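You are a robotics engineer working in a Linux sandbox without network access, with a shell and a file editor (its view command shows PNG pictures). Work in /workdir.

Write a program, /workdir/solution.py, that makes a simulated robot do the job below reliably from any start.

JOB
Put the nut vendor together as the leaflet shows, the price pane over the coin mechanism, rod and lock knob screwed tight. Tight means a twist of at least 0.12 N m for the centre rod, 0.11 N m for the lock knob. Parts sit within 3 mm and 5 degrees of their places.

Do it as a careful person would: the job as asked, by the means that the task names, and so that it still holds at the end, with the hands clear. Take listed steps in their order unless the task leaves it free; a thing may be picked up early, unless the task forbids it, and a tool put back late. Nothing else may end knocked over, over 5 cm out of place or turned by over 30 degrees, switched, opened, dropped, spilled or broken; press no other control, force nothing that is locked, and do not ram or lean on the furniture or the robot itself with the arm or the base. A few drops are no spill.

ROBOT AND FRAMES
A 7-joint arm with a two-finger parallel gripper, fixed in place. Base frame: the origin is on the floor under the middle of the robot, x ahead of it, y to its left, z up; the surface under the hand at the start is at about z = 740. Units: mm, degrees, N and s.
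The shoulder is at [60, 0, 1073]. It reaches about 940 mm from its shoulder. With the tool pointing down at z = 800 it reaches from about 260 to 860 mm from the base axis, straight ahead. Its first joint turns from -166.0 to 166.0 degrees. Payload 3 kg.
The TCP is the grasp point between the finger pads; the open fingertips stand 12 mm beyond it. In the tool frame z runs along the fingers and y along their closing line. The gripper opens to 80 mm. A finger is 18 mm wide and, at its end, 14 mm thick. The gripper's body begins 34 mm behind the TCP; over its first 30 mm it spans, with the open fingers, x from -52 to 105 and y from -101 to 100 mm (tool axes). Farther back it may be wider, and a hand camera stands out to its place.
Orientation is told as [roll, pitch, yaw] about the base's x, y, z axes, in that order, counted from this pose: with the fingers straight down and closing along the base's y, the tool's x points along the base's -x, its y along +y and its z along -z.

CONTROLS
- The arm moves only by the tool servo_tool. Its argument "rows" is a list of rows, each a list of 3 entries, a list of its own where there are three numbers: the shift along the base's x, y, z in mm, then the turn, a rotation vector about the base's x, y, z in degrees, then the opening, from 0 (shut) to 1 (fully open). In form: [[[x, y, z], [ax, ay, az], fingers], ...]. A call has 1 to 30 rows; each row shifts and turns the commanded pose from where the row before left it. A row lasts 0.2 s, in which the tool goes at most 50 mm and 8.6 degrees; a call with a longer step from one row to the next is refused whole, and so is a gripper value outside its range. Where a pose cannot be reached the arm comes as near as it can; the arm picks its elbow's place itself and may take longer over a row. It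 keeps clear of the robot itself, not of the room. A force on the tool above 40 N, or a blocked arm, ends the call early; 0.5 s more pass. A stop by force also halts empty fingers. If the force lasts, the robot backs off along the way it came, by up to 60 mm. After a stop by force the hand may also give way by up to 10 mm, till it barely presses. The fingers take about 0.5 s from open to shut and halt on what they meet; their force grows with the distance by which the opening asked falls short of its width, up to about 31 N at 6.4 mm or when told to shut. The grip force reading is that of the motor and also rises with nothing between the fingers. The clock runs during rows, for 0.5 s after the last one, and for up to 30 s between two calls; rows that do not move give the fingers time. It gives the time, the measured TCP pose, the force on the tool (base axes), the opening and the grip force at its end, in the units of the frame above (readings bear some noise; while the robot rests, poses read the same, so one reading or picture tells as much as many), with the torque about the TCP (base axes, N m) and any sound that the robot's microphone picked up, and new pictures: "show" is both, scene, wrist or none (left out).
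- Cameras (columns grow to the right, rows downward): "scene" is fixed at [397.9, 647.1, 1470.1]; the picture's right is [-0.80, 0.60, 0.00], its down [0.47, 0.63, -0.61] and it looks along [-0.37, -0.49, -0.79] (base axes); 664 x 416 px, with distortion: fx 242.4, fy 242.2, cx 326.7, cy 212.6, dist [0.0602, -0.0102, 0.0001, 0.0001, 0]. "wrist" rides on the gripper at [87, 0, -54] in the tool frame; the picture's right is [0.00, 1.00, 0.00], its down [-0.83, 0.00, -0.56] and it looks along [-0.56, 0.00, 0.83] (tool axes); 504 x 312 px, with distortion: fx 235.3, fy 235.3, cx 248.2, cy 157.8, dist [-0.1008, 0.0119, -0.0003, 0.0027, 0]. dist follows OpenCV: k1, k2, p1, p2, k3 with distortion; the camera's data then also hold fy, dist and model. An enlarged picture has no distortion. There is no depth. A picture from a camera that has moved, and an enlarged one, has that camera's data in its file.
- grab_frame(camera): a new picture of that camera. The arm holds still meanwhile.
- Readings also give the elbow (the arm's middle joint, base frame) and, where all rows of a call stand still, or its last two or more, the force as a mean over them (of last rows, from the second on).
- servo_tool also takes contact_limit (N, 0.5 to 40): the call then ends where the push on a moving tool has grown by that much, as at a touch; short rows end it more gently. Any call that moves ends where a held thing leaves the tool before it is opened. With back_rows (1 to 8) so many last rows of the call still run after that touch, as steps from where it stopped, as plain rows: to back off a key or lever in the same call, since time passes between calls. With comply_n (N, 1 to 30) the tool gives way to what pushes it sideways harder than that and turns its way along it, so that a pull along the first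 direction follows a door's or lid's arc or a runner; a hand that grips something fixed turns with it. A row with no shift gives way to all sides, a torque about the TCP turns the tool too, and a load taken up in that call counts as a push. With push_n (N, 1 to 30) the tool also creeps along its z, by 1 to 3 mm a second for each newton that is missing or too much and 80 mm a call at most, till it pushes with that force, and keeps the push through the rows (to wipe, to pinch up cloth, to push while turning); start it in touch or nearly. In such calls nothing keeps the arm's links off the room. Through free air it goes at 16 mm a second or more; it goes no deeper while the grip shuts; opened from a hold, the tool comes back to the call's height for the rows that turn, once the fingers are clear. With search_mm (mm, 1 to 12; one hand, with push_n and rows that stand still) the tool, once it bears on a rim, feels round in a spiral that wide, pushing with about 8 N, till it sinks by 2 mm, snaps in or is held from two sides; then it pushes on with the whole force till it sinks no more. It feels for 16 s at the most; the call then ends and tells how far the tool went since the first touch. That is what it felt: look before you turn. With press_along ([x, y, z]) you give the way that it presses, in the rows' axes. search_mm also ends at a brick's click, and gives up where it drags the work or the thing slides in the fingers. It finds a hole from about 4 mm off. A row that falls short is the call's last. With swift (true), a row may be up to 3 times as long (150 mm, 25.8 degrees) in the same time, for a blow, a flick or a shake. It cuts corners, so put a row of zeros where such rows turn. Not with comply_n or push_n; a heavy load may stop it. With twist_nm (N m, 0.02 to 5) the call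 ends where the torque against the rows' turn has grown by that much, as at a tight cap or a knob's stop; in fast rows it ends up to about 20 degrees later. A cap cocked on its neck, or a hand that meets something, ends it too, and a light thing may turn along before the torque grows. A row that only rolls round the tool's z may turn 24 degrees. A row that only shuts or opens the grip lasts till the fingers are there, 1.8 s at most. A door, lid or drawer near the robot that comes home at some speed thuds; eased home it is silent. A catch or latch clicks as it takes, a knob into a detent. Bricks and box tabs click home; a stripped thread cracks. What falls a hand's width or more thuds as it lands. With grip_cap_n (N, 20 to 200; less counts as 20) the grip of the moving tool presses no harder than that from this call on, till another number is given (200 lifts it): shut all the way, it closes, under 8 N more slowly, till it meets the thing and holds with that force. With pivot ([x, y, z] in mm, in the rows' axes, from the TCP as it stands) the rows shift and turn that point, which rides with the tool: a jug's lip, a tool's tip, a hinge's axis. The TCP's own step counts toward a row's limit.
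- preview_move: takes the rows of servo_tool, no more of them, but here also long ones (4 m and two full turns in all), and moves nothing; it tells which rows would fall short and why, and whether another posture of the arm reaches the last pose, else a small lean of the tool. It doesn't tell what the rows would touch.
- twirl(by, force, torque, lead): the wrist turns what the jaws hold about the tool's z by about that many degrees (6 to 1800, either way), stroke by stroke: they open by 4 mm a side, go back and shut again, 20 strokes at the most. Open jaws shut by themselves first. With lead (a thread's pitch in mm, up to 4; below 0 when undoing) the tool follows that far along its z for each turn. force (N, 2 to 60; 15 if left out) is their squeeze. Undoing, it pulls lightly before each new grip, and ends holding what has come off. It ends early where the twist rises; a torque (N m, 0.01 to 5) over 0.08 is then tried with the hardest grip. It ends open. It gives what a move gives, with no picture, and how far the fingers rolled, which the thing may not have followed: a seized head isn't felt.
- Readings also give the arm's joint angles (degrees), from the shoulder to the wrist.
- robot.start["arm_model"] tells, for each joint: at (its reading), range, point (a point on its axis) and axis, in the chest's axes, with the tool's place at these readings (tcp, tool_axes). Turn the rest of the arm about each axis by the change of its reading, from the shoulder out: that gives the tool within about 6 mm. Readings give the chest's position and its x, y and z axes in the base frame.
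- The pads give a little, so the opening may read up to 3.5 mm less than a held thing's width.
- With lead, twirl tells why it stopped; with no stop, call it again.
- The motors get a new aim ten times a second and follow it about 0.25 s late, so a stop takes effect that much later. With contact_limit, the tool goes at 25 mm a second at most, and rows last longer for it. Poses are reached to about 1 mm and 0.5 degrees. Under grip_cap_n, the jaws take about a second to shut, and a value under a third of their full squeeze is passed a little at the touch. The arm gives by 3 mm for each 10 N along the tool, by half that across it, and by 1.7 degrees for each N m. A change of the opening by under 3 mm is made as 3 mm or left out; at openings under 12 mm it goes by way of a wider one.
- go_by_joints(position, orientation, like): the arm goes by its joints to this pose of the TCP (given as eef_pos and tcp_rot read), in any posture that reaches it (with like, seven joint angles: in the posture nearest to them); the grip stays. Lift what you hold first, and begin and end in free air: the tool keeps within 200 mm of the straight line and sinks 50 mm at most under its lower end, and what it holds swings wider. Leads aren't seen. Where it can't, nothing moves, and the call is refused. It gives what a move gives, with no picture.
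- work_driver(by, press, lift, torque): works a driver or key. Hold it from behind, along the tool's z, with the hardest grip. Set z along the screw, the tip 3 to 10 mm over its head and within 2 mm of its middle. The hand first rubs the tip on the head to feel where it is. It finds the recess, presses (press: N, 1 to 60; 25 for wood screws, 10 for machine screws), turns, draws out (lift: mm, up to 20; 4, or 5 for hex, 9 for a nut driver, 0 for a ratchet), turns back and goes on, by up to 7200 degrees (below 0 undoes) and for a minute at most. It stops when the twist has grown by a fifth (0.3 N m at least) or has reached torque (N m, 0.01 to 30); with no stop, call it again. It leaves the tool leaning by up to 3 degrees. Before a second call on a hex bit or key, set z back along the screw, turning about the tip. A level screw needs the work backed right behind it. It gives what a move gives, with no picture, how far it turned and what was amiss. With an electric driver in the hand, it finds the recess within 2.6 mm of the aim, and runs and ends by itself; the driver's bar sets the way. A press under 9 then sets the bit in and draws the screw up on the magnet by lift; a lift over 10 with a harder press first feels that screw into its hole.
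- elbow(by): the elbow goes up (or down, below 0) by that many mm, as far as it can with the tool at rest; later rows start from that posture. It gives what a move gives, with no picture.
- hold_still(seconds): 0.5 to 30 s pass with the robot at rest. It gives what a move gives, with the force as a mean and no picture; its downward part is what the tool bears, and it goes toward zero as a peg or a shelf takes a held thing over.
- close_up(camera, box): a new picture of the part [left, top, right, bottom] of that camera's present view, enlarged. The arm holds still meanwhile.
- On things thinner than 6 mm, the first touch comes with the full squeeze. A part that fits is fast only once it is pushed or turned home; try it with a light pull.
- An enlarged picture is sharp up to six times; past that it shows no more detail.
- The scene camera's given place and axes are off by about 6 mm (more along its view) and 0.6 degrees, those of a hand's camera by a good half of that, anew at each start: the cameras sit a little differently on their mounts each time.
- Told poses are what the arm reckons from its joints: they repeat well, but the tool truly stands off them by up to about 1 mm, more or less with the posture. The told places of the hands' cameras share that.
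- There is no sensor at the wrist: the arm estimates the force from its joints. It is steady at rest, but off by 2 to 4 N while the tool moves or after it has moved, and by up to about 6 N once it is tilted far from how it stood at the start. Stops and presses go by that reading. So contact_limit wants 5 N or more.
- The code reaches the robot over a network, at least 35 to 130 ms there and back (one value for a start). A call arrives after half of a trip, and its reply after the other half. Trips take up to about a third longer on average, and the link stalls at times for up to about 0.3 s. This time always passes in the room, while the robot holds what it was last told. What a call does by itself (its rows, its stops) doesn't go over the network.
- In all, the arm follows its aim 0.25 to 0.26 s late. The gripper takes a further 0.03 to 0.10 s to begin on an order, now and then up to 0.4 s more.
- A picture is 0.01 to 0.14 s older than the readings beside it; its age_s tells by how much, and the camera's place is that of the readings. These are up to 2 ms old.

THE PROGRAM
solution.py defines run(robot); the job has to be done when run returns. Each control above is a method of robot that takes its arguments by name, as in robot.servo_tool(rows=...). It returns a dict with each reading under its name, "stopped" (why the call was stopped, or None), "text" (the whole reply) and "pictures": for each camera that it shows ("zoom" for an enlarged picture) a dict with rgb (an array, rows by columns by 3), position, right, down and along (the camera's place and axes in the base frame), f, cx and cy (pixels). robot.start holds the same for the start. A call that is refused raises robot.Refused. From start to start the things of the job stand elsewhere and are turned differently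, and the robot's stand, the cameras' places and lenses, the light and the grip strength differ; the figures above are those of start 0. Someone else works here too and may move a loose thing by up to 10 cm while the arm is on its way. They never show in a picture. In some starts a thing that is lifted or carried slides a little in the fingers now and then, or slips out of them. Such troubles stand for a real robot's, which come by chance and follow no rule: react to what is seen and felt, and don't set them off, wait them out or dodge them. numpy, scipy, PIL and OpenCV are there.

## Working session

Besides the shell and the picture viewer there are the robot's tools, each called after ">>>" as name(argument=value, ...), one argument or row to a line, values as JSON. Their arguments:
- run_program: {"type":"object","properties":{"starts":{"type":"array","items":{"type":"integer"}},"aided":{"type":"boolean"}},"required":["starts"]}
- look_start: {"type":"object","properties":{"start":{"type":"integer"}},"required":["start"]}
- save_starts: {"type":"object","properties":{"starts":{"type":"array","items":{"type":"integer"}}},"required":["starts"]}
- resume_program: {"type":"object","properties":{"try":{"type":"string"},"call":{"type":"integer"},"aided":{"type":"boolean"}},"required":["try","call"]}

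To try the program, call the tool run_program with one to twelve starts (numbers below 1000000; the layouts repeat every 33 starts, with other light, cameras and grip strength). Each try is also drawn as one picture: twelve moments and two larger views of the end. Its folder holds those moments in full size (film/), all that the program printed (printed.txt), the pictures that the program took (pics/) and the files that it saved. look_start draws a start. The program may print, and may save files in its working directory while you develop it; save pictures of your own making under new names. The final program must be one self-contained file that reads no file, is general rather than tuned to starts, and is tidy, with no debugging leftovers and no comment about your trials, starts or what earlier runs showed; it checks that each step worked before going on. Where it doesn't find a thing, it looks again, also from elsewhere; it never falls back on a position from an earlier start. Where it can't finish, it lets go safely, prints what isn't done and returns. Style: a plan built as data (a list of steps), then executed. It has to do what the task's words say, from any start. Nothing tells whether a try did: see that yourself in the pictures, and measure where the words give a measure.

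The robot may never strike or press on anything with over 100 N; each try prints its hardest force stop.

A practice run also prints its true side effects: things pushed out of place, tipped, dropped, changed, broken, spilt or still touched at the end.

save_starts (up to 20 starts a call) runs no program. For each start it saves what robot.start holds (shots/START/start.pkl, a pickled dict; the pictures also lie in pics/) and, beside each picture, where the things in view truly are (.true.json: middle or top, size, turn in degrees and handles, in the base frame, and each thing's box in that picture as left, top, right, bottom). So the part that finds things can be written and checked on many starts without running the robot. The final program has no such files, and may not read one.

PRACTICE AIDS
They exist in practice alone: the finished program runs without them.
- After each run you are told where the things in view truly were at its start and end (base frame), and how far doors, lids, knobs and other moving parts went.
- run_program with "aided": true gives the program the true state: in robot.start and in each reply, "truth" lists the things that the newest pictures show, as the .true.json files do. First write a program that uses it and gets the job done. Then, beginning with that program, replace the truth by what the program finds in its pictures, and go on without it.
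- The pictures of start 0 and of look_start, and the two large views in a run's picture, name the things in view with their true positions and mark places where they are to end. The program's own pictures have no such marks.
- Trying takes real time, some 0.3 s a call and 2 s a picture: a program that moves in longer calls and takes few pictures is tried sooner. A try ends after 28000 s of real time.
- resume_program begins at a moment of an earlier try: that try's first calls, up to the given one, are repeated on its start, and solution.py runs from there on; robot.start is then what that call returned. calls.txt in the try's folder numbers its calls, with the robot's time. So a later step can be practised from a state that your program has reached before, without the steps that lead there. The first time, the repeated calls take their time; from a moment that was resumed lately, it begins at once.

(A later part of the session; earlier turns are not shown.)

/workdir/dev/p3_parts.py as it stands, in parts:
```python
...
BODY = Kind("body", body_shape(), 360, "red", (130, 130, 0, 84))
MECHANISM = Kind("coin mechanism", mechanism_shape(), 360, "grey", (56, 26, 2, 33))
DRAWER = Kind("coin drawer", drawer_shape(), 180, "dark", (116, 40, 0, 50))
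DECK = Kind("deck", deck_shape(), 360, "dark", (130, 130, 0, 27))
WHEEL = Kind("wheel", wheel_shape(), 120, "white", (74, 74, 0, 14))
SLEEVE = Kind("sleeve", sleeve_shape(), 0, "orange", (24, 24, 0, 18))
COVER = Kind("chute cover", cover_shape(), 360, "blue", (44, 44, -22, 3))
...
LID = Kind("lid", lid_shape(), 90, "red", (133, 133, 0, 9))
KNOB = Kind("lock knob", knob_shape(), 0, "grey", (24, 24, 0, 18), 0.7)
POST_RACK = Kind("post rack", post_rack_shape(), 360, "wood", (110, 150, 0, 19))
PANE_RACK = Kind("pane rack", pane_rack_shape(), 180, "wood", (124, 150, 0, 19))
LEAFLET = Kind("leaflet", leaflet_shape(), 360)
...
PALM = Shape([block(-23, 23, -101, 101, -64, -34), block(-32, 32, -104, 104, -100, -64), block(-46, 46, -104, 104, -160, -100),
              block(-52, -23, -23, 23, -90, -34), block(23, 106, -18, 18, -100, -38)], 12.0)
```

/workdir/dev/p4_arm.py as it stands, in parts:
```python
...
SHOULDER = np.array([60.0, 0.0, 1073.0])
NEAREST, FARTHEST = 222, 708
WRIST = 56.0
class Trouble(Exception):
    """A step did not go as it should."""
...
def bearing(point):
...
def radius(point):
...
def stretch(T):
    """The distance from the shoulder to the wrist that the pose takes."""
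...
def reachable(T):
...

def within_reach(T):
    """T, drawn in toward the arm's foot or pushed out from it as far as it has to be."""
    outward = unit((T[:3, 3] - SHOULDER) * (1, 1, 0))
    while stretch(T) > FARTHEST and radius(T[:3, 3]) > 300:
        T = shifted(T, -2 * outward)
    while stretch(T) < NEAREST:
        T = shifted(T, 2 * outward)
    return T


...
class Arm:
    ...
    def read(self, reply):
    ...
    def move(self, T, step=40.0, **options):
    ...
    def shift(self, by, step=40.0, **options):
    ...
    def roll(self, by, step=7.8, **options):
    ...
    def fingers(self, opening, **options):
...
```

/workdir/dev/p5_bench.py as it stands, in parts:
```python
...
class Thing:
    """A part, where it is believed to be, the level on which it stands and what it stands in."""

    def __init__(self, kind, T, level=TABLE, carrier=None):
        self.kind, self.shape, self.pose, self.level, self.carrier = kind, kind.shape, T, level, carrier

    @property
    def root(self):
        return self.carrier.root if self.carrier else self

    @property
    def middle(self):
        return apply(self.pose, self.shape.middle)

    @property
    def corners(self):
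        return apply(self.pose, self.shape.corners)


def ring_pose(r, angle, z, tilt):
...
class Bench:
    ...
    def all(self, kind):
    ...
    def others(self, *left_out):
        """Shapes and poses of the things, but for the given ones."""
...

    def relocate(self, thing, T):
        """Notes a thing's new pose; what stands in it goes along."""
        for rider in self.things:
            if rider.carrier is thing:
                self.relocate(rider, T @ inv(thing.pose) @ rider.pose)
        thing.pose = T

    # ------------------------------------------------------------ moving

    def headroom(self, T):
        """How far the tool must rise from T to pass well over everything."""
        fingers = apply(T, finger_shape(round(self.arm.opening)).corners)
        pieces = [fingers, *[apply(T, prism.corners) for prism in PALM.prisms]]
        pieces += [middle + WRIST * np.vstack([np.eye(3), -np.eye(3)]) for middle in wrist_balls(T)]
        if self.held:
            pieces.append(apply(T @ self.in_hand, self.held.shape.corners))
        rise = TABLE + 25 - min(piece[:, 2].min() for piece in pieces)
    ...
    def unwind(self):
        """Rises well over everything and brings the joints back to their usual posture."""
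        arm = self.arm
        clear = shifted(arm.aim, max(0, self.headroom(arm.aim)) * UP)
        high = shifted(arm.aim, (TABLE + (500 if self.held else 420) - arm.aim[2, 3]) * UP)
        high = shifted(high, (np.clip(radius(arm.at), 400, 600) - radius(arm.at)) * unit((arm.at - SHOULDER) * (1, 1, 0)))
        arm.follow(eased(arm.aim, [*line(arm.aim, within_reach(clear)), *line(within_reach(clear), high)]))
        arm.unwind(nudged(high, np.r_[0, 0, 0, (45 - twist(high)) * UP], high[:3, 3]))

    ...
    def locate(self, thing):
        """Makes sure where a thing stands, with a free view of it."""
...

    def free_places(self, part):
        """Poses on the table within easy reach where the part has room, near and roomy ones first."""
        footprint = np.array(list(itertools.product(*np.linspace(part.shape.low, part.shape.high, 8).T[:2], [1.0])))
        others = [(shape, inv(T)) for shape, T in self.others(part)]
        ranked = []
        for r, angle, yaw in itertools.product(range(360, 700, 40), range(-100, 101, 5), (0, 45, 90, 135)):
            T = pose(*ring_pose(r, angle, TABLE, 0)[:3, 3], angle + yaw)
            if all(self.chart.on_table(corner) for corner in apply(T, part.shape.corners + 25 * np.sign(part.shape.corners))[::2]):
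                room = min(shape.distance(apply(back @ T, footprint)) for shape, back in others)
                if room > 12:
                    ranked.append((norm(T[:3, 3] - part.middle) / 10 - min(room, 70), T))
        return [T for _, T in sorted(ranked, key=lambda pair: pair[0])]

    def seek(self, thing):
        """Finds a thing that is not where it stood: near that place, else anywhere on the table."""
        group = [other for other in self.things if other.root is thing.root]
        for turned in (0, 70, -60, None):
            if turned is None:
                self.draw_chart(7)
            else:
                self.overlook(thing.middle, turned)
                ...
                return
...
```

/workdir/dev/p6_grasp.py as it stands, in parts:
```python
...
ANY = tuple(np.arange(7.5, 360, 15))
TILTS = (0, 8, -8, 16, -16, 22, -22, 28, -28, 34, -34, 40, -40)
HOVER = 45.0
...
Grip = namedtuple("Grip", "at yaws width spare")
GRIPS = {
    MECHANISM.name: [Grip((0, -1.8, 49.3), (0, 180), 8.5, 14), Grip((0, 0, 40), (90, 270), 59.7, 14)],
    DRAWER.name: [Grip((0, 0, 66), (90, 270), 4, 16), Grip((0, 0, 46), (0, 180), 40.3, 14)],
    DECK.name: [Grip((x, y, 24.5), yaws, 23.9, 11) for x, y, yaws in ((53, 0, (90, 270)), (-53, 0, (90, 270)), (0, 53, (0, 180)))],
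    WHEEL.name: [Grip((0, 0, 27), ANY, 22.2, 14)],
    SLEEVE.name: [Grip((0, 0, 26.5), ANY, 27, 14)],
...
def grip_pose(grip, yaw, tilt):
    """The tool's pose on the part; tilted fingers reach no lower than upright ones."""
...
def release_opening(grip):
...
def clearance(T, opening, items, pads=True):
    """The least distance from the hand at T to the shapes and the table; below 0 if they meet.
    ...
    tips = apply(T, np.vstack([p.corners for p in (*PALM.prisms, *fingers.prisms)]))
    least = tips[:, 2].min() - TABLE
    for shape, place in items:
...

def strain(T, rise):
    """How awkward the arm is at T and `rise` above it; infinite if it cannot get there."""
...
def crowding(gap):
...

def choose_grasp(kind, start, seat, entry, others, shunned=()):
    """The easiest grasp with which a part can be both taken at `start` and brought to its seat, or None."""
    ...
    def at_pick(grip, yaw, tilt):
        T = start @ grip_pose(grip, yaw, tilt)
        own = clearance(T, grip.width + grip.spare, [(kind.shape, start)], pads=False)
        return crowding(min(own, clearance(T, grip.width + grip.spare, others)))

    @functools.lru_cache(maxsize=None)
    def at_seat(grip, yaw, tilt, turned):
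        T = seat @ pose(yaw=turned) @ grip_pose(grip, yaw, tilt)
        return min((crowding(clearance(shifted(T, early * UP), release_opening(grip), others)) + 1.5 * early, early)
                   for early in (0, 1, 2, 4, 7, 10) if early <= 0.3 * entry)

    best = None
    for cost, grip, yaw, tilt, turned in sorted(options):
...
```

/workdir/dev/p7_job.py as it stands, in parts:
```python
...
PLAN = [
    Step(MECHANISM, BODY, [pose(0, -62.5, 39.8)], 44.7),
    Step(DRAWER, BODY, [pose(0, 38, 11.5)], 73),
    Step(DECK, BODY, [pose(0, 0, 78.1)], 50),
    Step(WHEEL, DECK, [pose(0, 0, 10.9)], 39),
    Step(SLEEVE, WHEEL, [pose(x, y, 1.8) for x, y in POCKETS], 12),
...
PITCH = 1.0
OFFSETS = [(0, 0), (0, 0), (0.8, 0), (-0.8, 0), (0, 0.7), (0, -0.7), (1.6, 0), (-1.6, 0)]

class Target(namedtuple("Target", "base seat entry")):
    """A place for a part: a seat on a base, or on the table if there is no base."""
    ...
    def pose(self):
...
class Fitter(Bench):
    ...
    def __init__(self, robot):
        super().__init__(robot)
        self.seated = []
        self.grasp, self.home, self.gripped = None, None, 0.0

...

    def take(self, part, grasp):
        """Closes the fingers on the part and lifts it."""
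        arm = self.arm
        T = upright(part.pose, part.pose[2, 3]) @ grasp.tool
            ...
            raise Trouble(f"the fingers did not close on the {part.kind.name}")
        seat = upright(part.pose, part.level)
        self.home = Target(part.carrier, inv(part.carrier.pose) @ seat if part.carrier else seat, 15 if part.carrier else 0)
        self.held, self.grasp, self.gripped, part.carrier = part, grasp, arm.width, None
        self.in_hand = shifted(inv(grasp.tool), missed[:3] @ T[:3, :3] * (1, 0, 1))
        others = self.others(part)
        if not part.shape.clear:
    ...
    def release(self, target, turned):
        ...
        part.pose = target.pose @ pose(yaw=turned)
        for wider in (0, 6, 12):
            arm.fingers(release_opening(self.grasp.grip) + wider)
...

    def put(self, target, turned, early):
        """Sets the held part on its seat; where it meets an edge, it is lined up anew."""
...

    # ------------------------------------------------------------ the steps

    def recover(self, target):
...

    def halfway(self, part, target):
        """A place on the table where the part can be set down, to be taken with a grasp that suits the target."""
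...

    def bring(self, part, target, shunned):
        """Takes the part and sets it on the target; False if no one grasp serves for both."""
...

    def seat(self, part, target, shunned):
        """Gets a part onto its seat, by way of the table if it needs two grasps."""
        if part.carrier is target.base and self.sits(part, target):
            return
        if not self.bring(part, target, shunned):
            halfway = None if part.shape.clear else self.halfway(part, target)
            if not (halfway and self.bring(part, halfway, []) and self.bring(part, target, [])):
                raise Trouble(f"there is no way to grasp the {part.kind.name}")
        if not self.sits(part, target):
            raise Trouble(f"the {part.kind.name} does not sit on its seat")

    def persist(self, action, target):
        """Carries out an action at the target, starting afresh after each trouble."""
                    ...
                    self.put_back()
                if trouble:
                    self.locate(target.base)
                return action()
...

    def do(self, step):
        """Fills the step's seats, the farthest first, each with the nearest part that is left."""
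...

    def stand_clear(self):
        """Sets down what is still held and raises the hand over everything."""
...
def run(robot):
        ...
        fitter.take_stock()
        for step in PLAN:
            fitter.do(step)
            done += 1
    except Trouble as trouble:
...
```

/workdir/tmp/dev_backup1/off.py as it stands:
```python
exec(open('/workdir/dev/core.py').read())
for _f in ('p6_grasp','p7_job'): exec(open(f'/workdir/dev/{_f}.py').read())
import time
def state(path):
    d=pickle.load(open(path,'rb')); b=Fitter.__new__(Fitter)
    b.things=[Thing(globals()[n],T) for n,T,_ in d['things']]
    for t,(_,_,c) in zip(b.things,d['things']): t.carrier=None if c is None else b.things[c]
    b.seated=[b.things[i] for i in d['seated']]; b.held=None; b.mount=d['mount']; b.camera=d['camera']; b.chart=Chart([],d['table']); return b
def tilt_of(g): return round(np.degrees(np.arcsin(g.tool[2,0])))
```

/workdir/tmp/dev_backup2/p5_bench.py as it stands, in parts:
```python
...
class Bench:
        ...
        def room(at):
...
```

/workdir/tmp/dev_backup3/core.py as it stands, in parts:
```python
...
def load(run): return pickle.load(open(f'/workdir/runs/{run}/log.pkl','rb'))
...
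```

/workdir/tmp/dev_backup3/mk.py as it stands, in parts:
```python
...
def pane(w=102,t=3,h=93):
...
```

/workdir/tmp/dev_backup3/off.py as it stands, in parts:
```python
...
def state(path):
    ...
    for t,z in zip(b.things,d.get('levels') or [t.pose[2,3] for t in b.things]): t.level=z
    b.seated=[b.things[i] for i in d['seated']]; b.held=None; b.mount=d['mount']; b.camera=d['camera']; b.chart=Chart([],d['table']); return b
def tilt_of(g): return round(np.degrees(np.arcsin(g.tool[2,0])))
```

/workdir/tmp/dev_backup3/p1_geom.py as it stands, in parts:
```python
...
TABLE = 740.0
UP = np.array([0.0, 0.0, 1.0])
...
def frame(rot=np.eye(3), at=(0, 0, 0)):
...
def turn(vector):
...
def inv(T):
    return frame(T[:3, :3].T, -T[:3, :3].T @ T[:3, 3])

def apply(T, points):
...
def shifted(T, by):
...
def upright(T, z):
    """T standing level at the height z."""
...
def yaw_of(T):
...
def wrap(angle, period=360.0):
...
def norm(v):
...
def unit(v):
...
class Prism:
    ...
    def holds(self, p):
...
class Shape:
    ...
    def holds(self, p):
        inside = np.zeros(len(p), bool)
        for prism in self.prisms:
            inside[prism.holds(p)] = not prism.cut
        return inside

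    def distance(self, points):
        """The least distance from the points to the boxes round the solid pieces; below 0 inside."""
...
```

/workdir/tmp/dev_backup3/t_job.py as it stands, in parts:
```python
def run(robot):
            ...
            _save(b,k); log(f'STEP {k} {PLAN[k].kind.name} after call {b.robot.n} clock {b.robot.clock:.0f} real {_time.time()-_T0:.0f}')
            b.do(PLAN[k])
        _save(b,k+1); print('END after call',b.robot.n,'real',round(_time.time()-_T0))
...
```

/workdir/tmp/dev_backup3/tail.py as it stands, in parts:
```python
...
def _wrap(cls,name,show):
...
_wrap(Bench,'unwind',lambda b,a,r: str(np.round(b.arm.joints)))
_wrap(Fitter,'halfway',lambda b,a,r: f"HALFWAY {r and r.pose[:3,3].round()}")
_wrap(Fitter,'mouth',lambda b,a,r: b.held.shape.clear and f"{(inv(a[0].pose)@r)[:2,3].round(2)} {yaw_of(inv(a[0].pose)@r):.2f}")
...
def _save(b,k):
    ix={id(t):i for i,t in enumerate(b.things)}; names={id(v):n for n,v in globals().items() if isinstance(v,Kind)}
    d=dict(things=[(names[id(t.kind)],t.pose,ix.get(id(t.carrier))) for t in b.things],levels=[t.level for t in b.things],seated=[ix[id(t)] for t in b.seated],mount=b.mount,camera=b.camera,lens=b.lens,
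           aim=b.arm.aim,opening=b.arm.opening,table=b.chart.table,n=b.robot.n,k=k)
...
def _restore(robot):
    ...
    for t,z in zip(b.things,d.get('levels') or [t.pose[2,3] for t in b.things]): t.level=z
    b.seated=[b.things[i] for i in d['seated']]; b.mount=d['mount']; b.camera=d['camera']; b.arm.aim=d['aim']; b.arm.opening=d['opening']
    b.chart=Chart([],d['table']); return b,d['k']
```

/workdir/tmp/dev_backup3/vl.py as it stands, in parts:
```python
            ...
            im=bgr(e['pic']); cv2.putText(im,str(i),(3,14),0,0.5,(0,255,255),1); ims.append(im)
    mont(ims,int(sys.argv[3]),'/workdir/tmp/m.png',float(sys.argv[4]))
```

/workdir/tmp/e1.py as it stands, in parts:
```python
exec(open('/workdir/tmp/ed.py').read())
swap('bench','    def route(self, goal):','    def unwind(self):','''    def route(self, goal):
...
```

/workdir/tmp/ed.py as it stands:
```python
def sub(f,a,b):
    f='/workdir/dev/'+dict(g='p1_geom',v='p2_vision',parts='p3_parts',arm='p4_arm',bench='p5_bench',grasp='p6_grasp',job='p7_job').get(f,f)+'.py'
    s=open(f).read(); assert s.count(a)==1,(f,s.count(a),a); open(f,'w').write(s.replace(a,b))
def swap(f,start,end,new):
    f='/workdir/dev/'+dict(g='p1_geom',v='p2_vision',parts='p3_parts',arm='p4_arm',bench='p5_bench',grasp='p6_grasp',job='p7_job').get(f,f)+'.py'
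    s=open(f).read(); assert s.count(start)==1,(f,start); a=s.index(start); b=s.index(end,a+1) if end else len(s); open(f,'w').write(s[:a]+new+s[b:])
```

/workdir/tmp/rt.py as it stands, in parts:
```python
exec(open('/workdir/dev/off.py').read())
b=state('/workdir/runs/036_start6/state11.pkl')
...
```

```bash
cd /workdir; for r in runs/037*; do echo "== $r: $(grep -c JAM $r/log.txt) jams; $(grep -E 'SEEK|HALFWAY|sits False' $r/log.txt | cut -c1-60 | tr -s ' ' | head -6 | tr '\n' ';')"; awk '/^STEP/{s=$3 $4} /JAM/{printf "%s:%s ", s, $5} END{print ""}' $r/log.txt; done; cat > tmp/lay.py <<'P'
exec(open('/workdir/dev/off.py').read())
import glob
S={}
for p in sorted(glob.glob('/workdir/runs/03[0567]*/state0.pkl')): S[int(p.split('start')[1].split('/')[0])]=p
rel={}; stands=[]
for k,p in sorted(S.items()):
    b=state(p); B=b.all(BODY)[0].pose; stands.append(B)
    for t in b.things:
        if not t.carrier: T=inv(B)@t.pose; rel.setdefault(t.kind.name,[]).append((k,*T[:2,3],yaw_of(T),radius(t.middle)))
    print(k,B[:2,3].round(),round(yaw_of(B)),end=' | ')
print()
for n,a in rel.items():
    a=np.array(a); print(n,'x',a[:,1].min().round(),a[:,1].max().round(),'y',a[:,2].min().round(),a[:,2].max().round(),'yaw',a[:,3].min().round(),a[:,3].max().round(),'r',a[:,4].min().round(),np.sort(a[:,4])[-3:].round())
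pickle.dump((S,rel,stands),open('/workdir/tmp/lay.pkl','wb'))
im=np.full((900,1300,3),255,np.uint8)
for i,(n,a) in enumerate(rel.items()):
    c=[int(v) for v in cv2.applyColorMap(np.uint8([[i*21]]),cv2.COLORMAP_HSV)[0,0]*0.7]
    for k,x,y,_,_ in a: cv2.putText(im,''.join(w[:2] for w in n.split()),(int(650+x)-12,int(350-y)+4),0,0.42,c,1,cv2.LINE_AA)
for B in stands: s=apply(inv(B),SHOULDER); cv2.circle(im,(int(650+s[0]),int(350-s[1])-100),4,(0,0,0),-1)
cv2.imwrite('/workdir/tmp/m.png',im)
P
python3 tmp/lay.py
```

```text
== runs/037_start10: 0 jams;  #93 seek SEEK coin drawer [481. 110. 775.]; #146 seek SEEK wheel [400. 248. 752.];

== runs/037_start11: 0 jams;  #61 halfway HALFWAY [388. 229. 740.];

== runs/037_start13: 1 jams; 
chutecover:14.4 
== runs/037_start14: 0 jams;  #89 seek SEEK coin drawer [478. 83. 775.];

== runs/037_start15: 0 jams;  #61 halfway HALFWAY None; #65 halfway HALFWAY None; #69 halfway HALFWAY None; #73 halfway HALFWAY None; #77 halfway HALFWAY None;

== runs/037_start16: 0 jams;  #205 halfway HALFWAY [291. 276. 740.];

== runs/037_start17: 0 jams;  #57 halfway HALFWAY [699. 233. 740.];

== runs/037_start18: 0 jams;  #517 halfway HALFWAY None; #521 halfway HALFWAY None; #525 halfway HALFWAY None; #529 halfway HALFWAY None; #533 halfway HALFWAY None;

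== runs/037_start19: 1 jams; 
pricepane:2.5 
== runs/037_start6: 0 jams;  #218 halfway HALFWAY [289. 328. 740.];

== runs/037_start7: 1 jams;  #195 halfway HALFWAY [ 280. -381. 740.];
chutecover:14.4 
0 [530. 262.] -45 | 1 [531. 403.] -45 | 2 [566. 297.] -45 | 3 [532. 333.] -45 | 4 [566. 155.] -45 | 5 [460. 109.] -90 | 6 [ 459. -139.] -90 | 7 [ 460. -240.] -90 | 8 [531. 192.] -45 | 9 [318. 474.] -45 | 10 [565. 298.] -45 | 11 [318. 545.] -45 | 12 [ 262. -388.] -135 | 13 [566. 228.] -45 | 14 [496. 297.] -45 | 15 [ 459. -239.] -91 | 16 [495. 227.] -45 | 17 [460. 262.] -45 | 18 [530. 331.] -45 | 19 [459. 331.] -45 | 
leaflet x -359.0 -148.0 y 210.0 314.0 yaw -17.0 11.0 r 762.0 [ 944.  957. 1059.]
body x 0.0 0.0 y 0.0 0.0 yaw 0.0 0.0 r 407.0 [580. 596. 613.]
lid x -459.0 -239.0 y -14.0 118.0 yaw -178.0 179.0 r 448.0 [765. 774. 834.]
deck x -258.0 11.0 y 35.0 171.0 yaw -131.0 179.0 r 512.0 [690. 697. 776.]
post rack x 336.0 399.0 y -54.0 176.0 yaw -37.0 21.0 r 510.0 [789. 826. 831.]
pane rack x 156.0 220.0 y -17.0 166.0 yaw -174.0 179.0 r 482.0 [726. 754. 802.]
coin drawer x 23.0 535.0 y -178.0 287.0 yaw -145.0 177.0 r 423.0 [740. 756. 871.]
wheel x -245.0 168.0 y -191.0 178.0 yaw -169.0 179.0 r 248.0 [490. 532. 654.]
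chute cover x -509.0 43.0 y -186.0 9.0 yaw -98.0 179.0 r 314.0 [629. 631. 832.]
sleeve x -518.0 -17.0 y -191.0 201.0 yaw -175.0 176.0 r 273.0 [713. 720. 766.]
coin mechanism x 17.0 483.0 y -188.0 197.0 yaw -144.0 157.0 r 398.0 [838. 864. 877.]
lock knob x 51.0 508.0 y -184.0 259.0 yaw 85.0 175.0 r 371.0 [840. 851. 865.]
```

View /workdir/tmp/m.png

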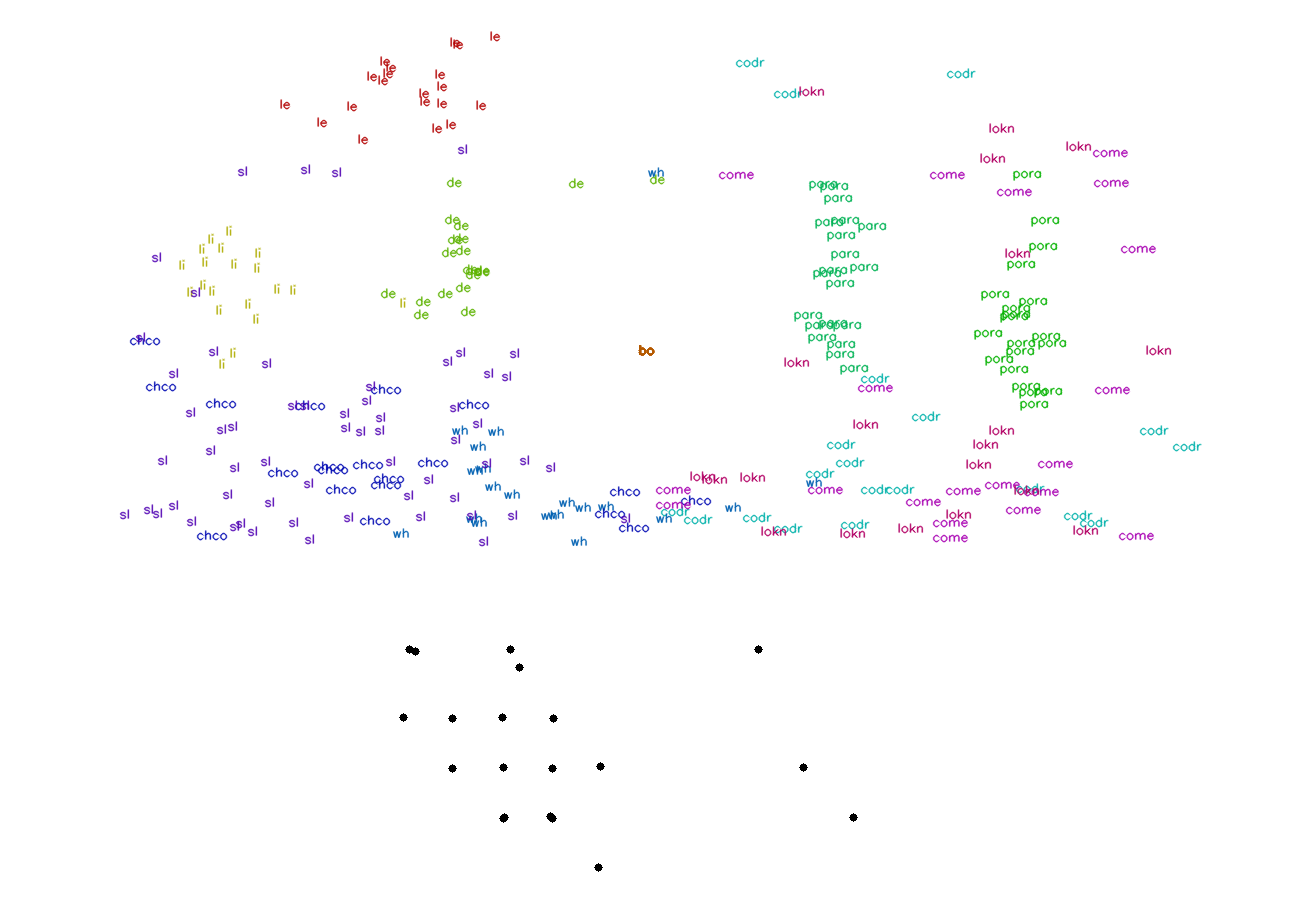

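```bash
cd /workdir && cat > dev/synth.py <<'P'
# synthetic layouts that mimic the known ones
exec(open('/workdir/dev/off.py').read())
S,rel,stands=pickle.load(open('/workdir/tmp/lay.pkl','rb'))
def hull(t): return cv2.convexHull(np.float32(np.vstack([apply(t.pose,p.corners)[:,:2] for p in t.shape.prisms if not p.cut])))
def gap(a,b):
    def d(A,B):
        A=A[:,0]; P=np.vstack([np.linspace(p,q,8) for p,q in zip(A,np.roll(A,-1,0))])
        return -max(cv2.pointPolygonTest(B,(float(x),float(y)),True) for x,y in P)
    A,B=hull(a),hull(b); return min(d(A,B),d(B,A))
BOX={'lid':(-465,-235,-20,125),'deck':(-260,15,30,175),'post rack':(332,402,-58,180),'pane rack':(155,222,-20,170),'coin drawer':(15,535,-185,290),'coin mechanism':(15,535,-190,290),
     'lock knob':(15,535,-190,290),'wheel':(-300,170,-192,180),'chute cover':(-515,45,-190,150),'sleeve':(-520,0,-192,200)}
def synth(seed):
    rng=np.random.default_rng(seed)
    while True:
        k=rng.choice(list(S)); b=state(S[k]); B=b.all(BODY)[0].pose; placed=b.all(BODY)+b.all(LEAFLET); ok=True
        for kind in (PANE_RACK,POST_RACK,DECK,LID,DRAWER,WHEEL,MECHANISM,COVER,SLEEVE,KNOB):
            for t in b.all(kind):
                for _ in range(300):
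                    x0,x1,y0,y1=BOX[kind.name]; yaw=rng.uniform(-180,180)
                    if kind is POST_RACK: yaw=rng.uniform(-35,25)
                    if kind is PANE_RACK: yaw=rng.uniform(-30,30)+180*(abs(yaw_of(inv(B)@t.pose))>90)
                    b.relocate(t,B@pose(rng.uniform(x0,x1),rng.uniform(y0,y1),0,yaw))
                    if all(250<radius(u.middle)<882 for u in b.things if u.root is t) and all(gap(t,u)>(0 if u.kind is LEAFLET else 22) for u in placed): break
                else: ok=False
                placed.append(t)
        if ok: return b
if __name__=='__main__' and len(sys.argv)==1:
    G={}
    for k,p in S.items():
        b=state(p); L=[t for t in b.things if not t.carrier]
        for t in L:
            for u in L:
                if u is not t: G.setdefault((t.kind.name,u.kind is LEAFLET),[]).append(gap(t,u))
    for n,g in G.items(): print(n,np.sort(g)[:5].round())
    print([round(wrap(y,180)) for _,_,_,y,_ in rel['pane rack']])
P
python3 dev/synth.py
```

```text
('leaflet', False) [17. 38. 39. 39. 41.]
('body', True) [108. 110. 114. 120. 133.]
('body', False) [18. 19. 20. 21. 23.]
('lid', True) [43. 44. 52. 60. 72.]
('lid', False) [24. 31. 31. 32. 35.]
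('deck', True) [38. 39. 39. 41. 48.]
('deck', False) [20. 21. 23. 24. 26.]
('post rack', True) [288. 300. 308. 312. 326.]
('post rack', False) [25. 27. 28. 29. 32.]
('pane rack', True) [ 69. 112. 116. 117. 127.]
('pane rack', False) [18. 19. 24. 26. 27.]
('coin drawer', True) [ 17. 130. 192. 271. 330.]
('coin drawer', False) [26. 28. 32. 33. 34.]
('wheel', True) [ 69. 247. 285. 286. 297.]
('wheel', False) [24. 28. 33. 33. 37.]
('chute cover', True) [205. 268. 275. 287. 297.]
('chute cover', False) [27. 33. 37. 38. 39.]
('sleeve', True) [ 50.  55.  66.  81. 207.]
('sleeve', False) [24. 27. 28. 29. 31.]
('coin mechanism', True) [ 85. 262. 302. 342. 355.]
('coin mechanism', False) [26. 39. 40. 41. 42.]
('lock knob', True) [247. 277. 298. 323. 359.]
('lock knob', False) [25. 34. 41. 44. 50.]
[20, 16, 2, 11, -3, -5, -6, 12, 1, -2, -23, 3, 6, -12, -10, 10, -19, -1, 3, -26]
```

```bash
cd /workdir && cat > tmp/x15.py <<'P'
exec(open('/workdir/dev/off.py').read())
b=state('/workdir/runs/037_start15/state0.pkl'); m=b.all(MECHANISM)[0]; o=b.others(m); print(m.pose[:3,3],yaw_of(m.pose),bearing(m.middle),radius(m.middle))
g=Grip((0,0,40),(90,270),59.7,14)
print('    ',*[f'{t:4d}' for t in range(-64,65,6) if abs(t)>20])
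for yaw in range(0,360,15):
    row=[]
    for tilt in range(-64,65,6):
        if abs(tilt)<=20: continue
        T=m.pose@grip_pose(g,yaw,tilt)
        row.append('   .' if strain(T,HOVER)==np.inf else f'{clearance(T,74,o):4.0f}')
    if set(row)!={'   .'}: print(f'{yaw:4d}',*row)
P
python3 tmp/x15.py
```

```text
[ 554.19 -723.26  739.89] 4.752393452700941 -55.68563145864556 876.7944791624135
      -64  -58  -52  -46  -40  -34  -28  -22   26   32   38   44   50   56   62
  90    .    .    .    .    .    .    .    .    .    .    .  -20  -30  -30  -30
 105    .    .    .    .    .    .    .    .    .    .  -14  -23  -30  -30  -30
 120    .    .    .    .    .    .    .    .    .    .  -15  -21  -30  -29  -30
 135    .    .    .    .    .    .    .    .    .    .  -14  -23  -30  -30  -30
 270  -37  -30  -30  -25    .    .    .    .    .    .    .    .    .    .    .
 285  -37  -30  -30  -25  -18    .    .    .    .    .    .    .    .    .    .
 300    .  -29  -30  -23  -18  -11    .    .    .    .    .    .    .    .    .
 315  -37  -30  -30  -25  -18    .    .    .    .    .    .    .    .    .    .
 330  -37  -28  -20  -19    .    .    .    .    .    .    .    .    .    .    .
```

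```bash
cd /workdir && cat > tmp/e2.py <<'P'
exec(open('/workdir/tmp/ed.py').read())
sub('grasp','TILTS = (0, 8, -8, 16, -16, 22, -22, 28, -28, 34, -34, 40, -40)','TILTS = (0, 8, -8, 16, -16, 22, -22, 28, -28, 34, -34, 40, -40, 46, 52)')
sub('grasp','''def choose_grasp(''','''def room_to_take(kind, start, grip, tool, others):
    """The open hand's clearance from the part itself and from the others."""
    T, opening = start @ tool, grip.width + grip.spare
    return min(clearance(T, opening, [(kind.shape, start)], pads=False), clearance(T, opening, others))


def takeable(kind, start, others):
    """Whether some grasp picks the part up, with a little room and reach to spare."""
    for tilt, grip in itertools.product(TILTS, GRIPS[kind.name]):
        for tool in (grip_pose(grip, yaw, tilt) for yaw in grip.yaws):
            if strain(farther(start) @ tool, HOVER) < np.inf and room_to_take(kind, start, grip, tool, others) > 1.5:
                return True
    return False


def choose_grasp(''')
sub('grasp','''        T = start @ grip_pose(grip, yaw, tilt)
        own = clearance(T, grip.width + grip.spare, [(kind.shape, start)], pads=False)
        return crowding(min(own, clearance(T, grip.width + grip.spare, others)))
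''','''        return crowding(room_to_take(kind, start, grip, grip_pose(grip, yaw, tilt), others))
''')
sub('arm','''def within_reach(T):
    """T, drawn in toward the arm's foot or pushed out from it as far as it has to be."""
    outward = unit((T[:3, 3] - SHOULDER) * (1, 1, 0))
    while stretch(T) > FARTHEST and radius(T[:3, 3]) > 300:
        T = shifted(T, -2 * outward)
    while stretch(T) < NEAREST:
        T = shifted(T, 2 * outward)
    return T
''','''def farther(T, by=2.0):
    """T, shifted away from the arm's foot."""
    return shifted(T, by * unit((T[:3, 3] - SHOULDER) * (1, 1, 0)))


def within_reach(T):
    """T, drawn in toward the arm's foot or pushed out from it as far as it has to be."""
    while stretch(T) > FARTHEST and radius(T[:3, 3]) > 300:
        T = farther(T, -2)
    while stretch(T) < NEAREST:
        T = farther(T)
    return T
''')
sub('bench','''        high = shifted(high, (np.clip(radius(arm.at), 400, 600) - radius(arm.at)) * unit((arm.at - SHOULDER) * (1, 1, 0)))
''','''        high = farther(high, np.clip(radius(arm.at), 400, 600) - radius(arm.at))
''')
sub('bench','''        self.kind, self.shape, self.pose, self.level, self.carrier = kind, kind.shape, T, level, carrier
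''','''        self.kind, self.shape, self.first = kind, kind.shape, T
        self.pose, self.level, self.carrier = T, level, carrier
''')
sub('bench','''"""A part, where it is believed to be, the level''','''"""A part, where it stood at first and is now believed to be, the level''')
sub('bench','''    # ------------------------------------------------------------ moving
''','''    @contextlib.contextmanager
    def supposing(self):
        """Lets things be moved in thought; afterwards they are noted where they were."""
        noted = [(thing.pose, thing.level, thing.carrier) for thing in self.things]
        try:
            yield
        finally:
            for thing, state in zip(self.things, noted):
                thing.pose, thing.level, thing.carrier = state

    # ------------------------------------------------------------ moving
''')
swap('bench','    def free_places(self, part):','    def seek(self, thing):','''    def room(self, thing, T):
        """The distance from the thing's footprint, were it at T, to the other things on the table; 0 near the table's edge."""
        shape = thing.shape
        if not all(map(self.chart.on_table, apply(T, shape.corners + 25 * np.sign(shape.corners))[::2])):
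            return 0
        footprint = apply(T, list(itertools.product(*np.linspace(shape.low, shape.high, 8).T[:2], [1.0])))
        return min(other.shape.distance(apply(inv(other.pose), footprint))
                   for other in self.things if other is not thing and not other.carrier)

    def free_places(self, part):
        """Poses on the table within easy reach where the part has room, near and roomy ones first."""
        grid = itertools.product(range(360, 700, 40), range(-100, 101, 5), (0, 45, 90, 135) if part.kind.period else (0,))
        places = [pose(*ring_pose(r, angle, TABLE, 0)[:3, 3], angle + yaw) for r, angle, yaw in grid]
        rooms = [(self.room(part, T), T) for T in places]
        rooms.sort(key=lambda pair: norm(pair[1][:3, 3] - part.middle) / 10 - min(pair[0], 70))
        return [T for room, T in rooms if room > 12]

''')
# job
sub('job','''        self.seated = []
''','')
sub('job','''    def take(self, part, grasp):
        """Closes the fingers on the part and lifts it."""
''','''    def close_on(self, part, grasp):
        """Lowers the fingers and closes them on the part; gives its pose in the hand."""
''')
sub('job','''        seat = upright(part.pose, part.level)
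        self.home =''','''        return shifted(inv(grasp.tool), missed[:3] @ T[:3, :3] * (1, 0, 1))

    def take(self, part, grasp):
        """Closes the fingers on the part and lifts it."""
        arm = self.arm
        self.in_hand = self.close_on(part, grasp)
        seat = upright(part.pose, part.level)
        self.home =''')
sub('job','''        self.in_hand = shifted(inv(grasp.tool), missed[:3] @ T[:3, :3] * (1, 0, 1))
''','')
swap('job','    def halfway(self, part, target):','    def bring(self, part, target, shunned):','')
swap('job','    def seat(self, part, target, shunned):','    def persist(self','''    def seat(self, part, target, shunned):
        """Gets a part onto its seat; if need be by way of the table, and with other parts set aside first."""
        if part.carrier is target.base and self.sits(part, target):
            return
        if not self.bring(part, target, shunned):
            if not (self.clear_way(part) and self.fetch(part, target, self.others(part)) and self.bring(part, target, [])):
                raise Trouble(f"there is no way to grasp the {part.kind.name}")
        if not self.sits(part, target):
            raise Trouble(f"the {part.kind.name} does not sit on its seat")

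''')
swap('job','    def do(self, step):','    def stand_clear','''    def errands(self, step):
        """The step's parts with their targets: the farthest seat first, each with the nearest part that is left."""
        base = self.all(step.onto)[0]
        seats = sorted(step.seats, key=lambda seat: -radius((base.pose @ seat)[:3, 3]))
        parts = sorted(self.all(step.kind), key=lambda part: radius(part.middle))
        return [(part, Target(base, seat, step.entry)) for part, seat in zip(parts, seats)]

    def do(self, step, later):
        """Carries out a step, once the parts of the later steps are sure to stay within reach."""
        self.look_ahead([step, *later])
        for part, target in self.errands(step):
            self.persist(functools.partial(self.seat, part, target, []), target)
            if step.thread:
                self.persist(functools.partial(self.screw, part, step.thread, target), target)

''')
sub('job','''    # ------------------------------------------------------------ the steps
''','''    # ------------------------------------------------------------ making way

    def set_aside(self, part, suits):
        """Moves a part to a free place of the table that suits; False if there is none."""
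        others = self.others(part)
        for T in (place @ pose(yaw=yaw) for place in self.free_places(part)[:40] for yaw in range(0, part.kind.period or 1, 180)):
            if suits(T) and choose_grasp(part.kind, part.pose, T, 0, others):
                return self.bring(part, Target(None, T, 0), [])
        return False

    def fetch(self, part, target, crowd):
        """Moves a part to where it can be taken from among the crowd with a grasp that suits the target."""
        return not part.shape.clear and self.set_aside(part, lambda T: choose_grasp(part.kind, T, target.pose, target.entry, crowd))

    def clear_way(self, part):
        """Sets aside the loose parts that keep the hand from the part; False if that does not help."""
        def free(gone, more=()):
            return takeable(part.kind, part.pose, [*self.others(part, *gone), *more])

        blockers = [thing for thing in self.things
                    if thing.kind.name in GRIPS and not thing.shape.clear and thing.root.kind is not BODY and thing is not part]
        if not free(blockers):
            return True
        for thing in sorted(blockers, key=lambda thing: -norm(thing.middle - part.middle)):
            if free(set(blockers) - {thing}):
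                blockers.remove(thing)
        return all(self.set_aside(thing, lambda T: free(blockers, [(thing.shape, T)]))
                   for thing in sorted(blockers, key=lambda thing: radius(thing.middle)))

    def rehearse(self, steps):
        """Goes through the steps in thought; gives the parts that could not be taken in their turn, their targets and the crowd."""
        stuck = []
        with self.supposing():
            for step in steps:
                for part, target in self.errands(step):
                    crowd = self.others(part)
                    if not (choose_grasp(part.kind, farther(part.pose), target.pose, target.entry, crowd) if part.shape.clear
                            else takeable(part.kind, part.pose, crowd)):
                        stuck.append((part, Target(None, target.pose, target.entry), crowd))
                    part.pose = target.pose
        return stuck

    def better_place(self, rack, handle, steps):
        """A pose near the pane rack's first one at which all its panes can be taken, or None."""
        grasp = choose_grasp(handle.kind, handle.pose, handle.pose, 0, self.others(handle))
        for reach, turned, way in SLIDES if grasp else ():
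            with self.supposing():
                self.relocate(rack, rack.first @ pose(yaw=way) @ pose(reach, yaw=turned - way))
                tool = handle.pose @ grasp.tool
                if (self.room(rack, rack.pose) > 6 and reachable(tool) and clearance(tool, 18, self.others(handle)) > 2
                        and not any(part.carrier is rack for part, _, _ in self.rehearse(steps))):
                    return rack.pose
        return None

    def slide_rack(self, rack, steps):
        """Slides the pane rack a little, by its nearest pane, so that the far ones can be taken."""
        handle = min((thing for thing in self.things if thing.carrier is rack), key=lambda pane: radius(pane.middle))
        goal = self.better_place(rack, handle, steps)
        grasp = None if goal is None else self.approach(handle, Target(rack, inv(rack.pose) @ handle.pose, 0), [])
        if grasp:
            self.close_on(handle, grasp)
            before = self.arm.pose
            self.arm.move(goal @ inv(rack.pose) @ self.arm.aim, 2.5, contact_limit=12)
            self.relocate(rack, upright(self.arm.pose @ inv(before) @ rack.pose, TABLE))
            self.let_go(grasp.grip)
            self.locate(rack)

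    def look_ahead(self, steps):
        """Brings parts within reach, where that can be done now, that would be out of it in their turn."""
        stuck = self.rehearse(steps)
        actions = [(functools.partial(self.fetch, part, target, crowd), target)
                   for part, target, crowd in stuck if not part.shape.clear and takeable(part.kind, part.pose, self.others(part))]
        actions += [(functools.partial(self.slide_rack, part.carrier, steps), target) for part, target, _ in stuck if part.shape.clear][:1]
        for action, target in actions:
            with contextlib.suppress(Trouble):
                self.persist(action, target)

    # ------------------------------------------------------------ the steps
''')
swap('job','''        for wider in (0, 6, 12):''','    def put(self','''        self.let_go(self.grasp.grip)

    def let_go(self, grip):
        for wider in (0, 6, 12):
            self.arm.fingers(release_opening(grip) + wider)
            if not self.arm.shift(HOVER * UP, 5, contact_limit=10):
                return
        raise Trouble("the fingers do not come clear")

''')
sub('job','''                if trouble:
                    self.locate''','''                if trouble and target.base:
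                    self.locate''')
sub('job','''OFFSETS = [''','''# the shifts, turns and directions by which the pane rack may be slid, the slightest first
SLIDES = sorted(itertools.product((0, 21, 42), (0, -12, 12, -24, 24), range(0, 360, 30)), key=lambda slide: slide[0] + abs(slide[1]))
OFFSETS = [''')
sub('job','''        for step in PLAN:
            fitter.do(step)
''','''        for step in PLAN:
            fitter.do(step, PLAN[done + 1:])
''')
sub('tail',"seated=[ix[id(t)] for t in b.seated],","firsts=[t.first for t in b.things],")
sub('tail',"    b.seated=[b.things[i] for i in d['seated']]; b.mount","    for t,T in zip(b.things,d.get('firsts',())): t.first=T\n    b.mount")
sub('tail','''_wrap(Fitter,'halfway',lambda b,a,r: f"HALFWAY {r and r.pose[:3,3].round()}")''','''_wrap(Fitter,'set_aside',lambda b,a,r: f"ASIDE {a[0].kind.name} {r} {a[0].middle.round()}")
_wrap(Fitter,'slide_rack',lambda b,a,r: f"SLIDE {(inv(a[0].first)@a[0].pose)[:2,3].round(1)} {yaw_of(inv(a[0].first)@a[0].pose):.1f}")''')
sub('off',"b.seated=[b.things[i] for i in d['seated']]; ","")
sub('t_job',"b.do(PLAN[k])","b.do(PLAN[k],PLAN[k+1:])")
P
python3 tmp/e2.py && cat > dev/dry.py <<'P'
# dry run of the planner: no robot, parts jump to their targets
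exec(open('/workdir/dev/synth.py').read().split("if __name__")[0])
class Dry(Fitter):
    def approach(s,part,target,shunned): return choose_grasp(part.kind,part.pose,target.pose,target.entry,s.others(part),shunned)
    def bring(s,part,target,shunned):
        g=s.approach(part,target,shunned)
        if g:
            if not target.base: s.notes.append(f'aside:{part.kind.name.split()[-1]}@{s.k}/{tilt_of(g)}')
            elif abs(tilt_of(g))>34: s.notes.append(f'{part.kind.name.split()[-1]}/{tilt_of(g)}')
            part.pose,part.carrier,part.level=target.pose@pose(yaw=g.turn),target.base,target.level
        return g is not None
    def sits(s,part,target): return True
    def screw(s,part,thread,target): part.pose=shifted(part.pose,-thread.depth*UP)
    def persist(s,action,target): return action()
    def slide_rack(s,rack,steps):
        handle=min((t for t in s.things if t.carrier is rack),key=lambda p:radius(p.middle)); goal=s.better_place(rack,handle,steps)
        if goal is not None: d=inv(rack.first)@goal; s.notes.append(f'slide@{s.k}{d[:2,3].round()}{yaw_of(d):.0f}'); s.relocate(rack,goal)
def dry(b,k0=0):
    b.__class__=Dry; b.notes=[]; t0=time.time()
    try:
        for b.k in range(k0,len(PLAN)): b.do(PLAN[b.k],PLAN[b.k+1:])
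    except Trouble as e:
        b.notes.append(f'FAIL@{b.k} r{[round(radius(t.middle)) for t in b.all(PLAN[b.k].kind) if t.root.kind is not BODY]}')
    return ' '.join(b.notes)+f' [{time.time()-t0:.0f}s]'
if __name__=='__main__':
    for a in sys.argv[1:]:
        print(a,dry(synth(int(a[1:])) if a[0]=='s' else state(S[int(a)])),flush=True)
P
python3 dev/dry.py 10 15 18 7 3 11
```

```text
10 slide@0[36. 21.]-24 [358s]
15 FAIL@0 r[877] [69s]
18 FAIL@11 r[865] [112s]
Still running in the background as job /tmp/bash_jobs.1000/1d3f25e156a4 (pid 7987).
```

```bash
kill -- -$(cat /tmp/bash_jobs.1000/1d3f25e156a4/pid); cd /workdir && cat > tmp/pf.py <<'P'
import sys; sys.argv=['x']
exec(open('/workdir/dev/dry.py').read())
import cProfile,pstats
b=state(S[18]); b.__class__=Dry; b.notes=[]
cProfile.run('r=b.rehearse(PLAN)','/tmp/prof'); pstats.Stats('/tmp/prof').sort_stats('cumtime').print_stats(14)
print([(p.kind.name) for p,_,_ in r])
k=b.all(KNOB)[0]; o=b.others(k); g=GRIPS[KNOB.name][0]
for yaw in g.yaws:
    row=['   .' if strain(k.pose@grip_pose(g,yaw,t),HOVER)==np.inf else f'{room_to_take(KNOB,k.pose,g,grip_pose(g,yaw,t),o):4.0f}' for t in sorted(TILTS)]
    if set(row)!={'   .'}: print(f'{yaw:6.1f}',*row)
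for t in b.things:
    if not t.carrier: print(t.kind.name,round(radius(t.middle)),round(bearing(t.middle)),end='; ')
P
OMP_NUM_THREADS=1 python3 tmp/pf.py | cut -c1-600 | grep -v '^$'
```

```text
Thu Dec 31 02:54:33 2026    /tmp/prof
         3001536 function calls (2978424 primitive calls) in 7.990 seconds
   Ordered by: cumulative time
   List reduced from 146 to 14 due to restriction <14>
   ncalls  tottime  percall  cumtime  percall filename:lineno(function)
        1    0.000    0.000    7.990    7.990 {built-in method builtins.exec}
        1    0.000    0.000    7.989    7.989 <string>:1(<module>)
        1    0.000    0.000    7.989    7.989 <string>:328(rehearse)
      822    0.325    0.000    7.864    0.010 <string>:41(clearance)
        4    0.005    0.001    7.561    1.890 <string>:87(choose_grasp)
       96    0.001    0.000    6.452    0.067 <string>:104(at_seat)
29551/6439    0.009    0.000    6.439    0.001 {built-in method builtins.min}
      672    0.006    0.000    6.436    0.010 <string>:107(<genexpr>)
    39771    1.155    0.000    3.456    0.000 <string>:168(distance)
    38079    0.167    0.000    2.402    0.000 <string>:162(holds)
   406597    2.353    0.000    2.353    0.000 {method 'reduce' of 'numpy.ufunc' objects}
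   207882    1.769    0.000    2.215    0.000 <string>:97(holds)
      123    0.001    0.000    1.440    0.012 <string>:72(room_to_take)
    39898    0.021    0.000    1.354    0.000 {method 'max' of 'numpy.ndarray' objects}
['lock knob']
   7.5  -21    .    .    .    .    .    .    .    .    .    .    .    .    .    .
 127.5    .    .    .    .    .    .    .    .    .    .    .    .   -7  -12  -15
 142.5    .    .    .    .    .    .    .    .    .    .    .   -2   -9  -14  -17
 157.5    .    .    .    .    .    .    .    .    .    .    .   -5   -8  -13  -17
 172.5    .    .    .    .    .    .    .    .    .    .    .   -5   -8   -9   -9
 307.5  -21    .    .    .    .    .    .    .    .    .    .    .    .    .    .
 322.5  -21  -10    .    .    .    .    .    .    .    .    .    .    .    .    .
 337.5  -21  -10    .    .    .    .    .    .    .    .    .    .    .    .    .
 352.5  -21  -10    .    .    .    .    .    .    .    .    .    .    .    .    .
leaflet 933 60; body 568 35; lid 753 70; deck 614 57; post rack 759 8; pane rack 656 20; coin drawer 423 28; wheel 433 52; chute cover 500 70; sleeve 705 80; sleeve 654 75; sleeve 615 80; coin mechanism 620 -1; lock knob 865 28; 
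```

```bash
cd /workdir && cat > tmp/e3.py <<'P'
exec(open('/workdir/tmp/ed.py').read())
swap('grasp','''    least = tips[:, 2].min() - TABLE''','def strain(','''    least, drops = tips[:, 2].min() - TABLE, np.array([0, 1, 2, 4, 8])
    for shape, place in items:
        back = inv(place)
        least = min(least, (shape.distance(apply(back, balls)) - WRIST - 10) / 4)
        q = apply(back, tips)
        if least > 0 and (q.min(0) < shape.high + 12).all() and (q.max(0) > shape.low - 12).all():
            rims = apply(inv(back @ T), shape.rims)
            sunk = shape.holds(np.vstack([q - drop * UP for drop in drops])).reshape(len(drops), -1).any(1)
            least = min(least, PALM.distance(rims), fingers.distance(rims), *(drops[sunk] - 1))
    return least


''')
swap('grasp','''        return min((crowding(clearance(shifted(T, early * UP)''','    best = None','''        cheapest = (np.inf, 0)
        for early in (0, 1, 2, 4, 7, 10):
            if early <= 0.3 * entry and 1.5 * early < cheapest[0]:
                gap = clearance(shifted(T, early * UP), release_opening(grip), others)
                cheapest = min(cheapest, (crowding(gap) + 1.5 * early, early))
        return cheapest

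''')
sub('g','''        inside = np.zeros(len(p), bool)
        for prism in self.prisms:
            inside[prism.holds(p)] = not prism.cut
        return inside
''','''        inside = np.zeros(len(p), bool)
        near = np.flatnonzero(((p >= self.low - 1) & (p <= self.high + 1)).all(1))
        for prism in self.prisms if len(near) else ():
            inside[near[prism.holds(p[near])]] = not prism.cut
        return inside
''')
sub('g','''    return frame(T[:3, :3].T, -T[:3, :3].T @ T[:3, 3])''','''    return np.linalg.inv(T)''')
P
python3 tmp/e3.py;  OMP_NUM_THREADS=1 python3 tmp/pf.py | cut -c1-600 | grep -v '^$' | head -20
```

```text
Thu Dec 31 02:55:09 2026    /tmp/prof
         1171550 function calls in 1.467 seconds
   Ordered by: cumulative time
   List reduced from 168 to 14 due to restriction <14>
   ncalls  tottime  percall  cumtime  percall filename:lineno(function)
        1    0.000    0.000    1.467    1.467 {built-in method builtins.exec}
        1    0.000    0.000    1.467    1.467 <string>:1(<module>)
        1    0.000    0.000    1.467    1.467 <string>:328(rehearse)
      624    0.112    0.000    1.362    0.002 <string>:41(clearance)
        4    0.003    0.001    1.202    0.300 <string>:86(choose_grasp)
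       96    0.003    0.000    0.872    0.009 <string>:103(at_seat)
      123    0.001    0.000    0.509    0.004 <string>:71(room_to_take)
    15613    0.185    0.000    0.482    0.000 <string>:169(distance)
    80748    0.290    0.000    0.290    0.000 {method 'reduce' of 'numpy.ufunc' objects}
       88    0.000    0.000    0.286    0.003 <string>:99(at_pick)
       15    0.001    0.000    0.263    0.018 <string>:77(takeable)
    23367    0.023    0.000    0.197    0.000 <string>:71(norm)
       21    0.000    0.000    0.184    0.009 <string>:112(finger_shape)
       21    0.001    0.000    0.176    0.008 <string>:143(__init__)
['lock knob']
```

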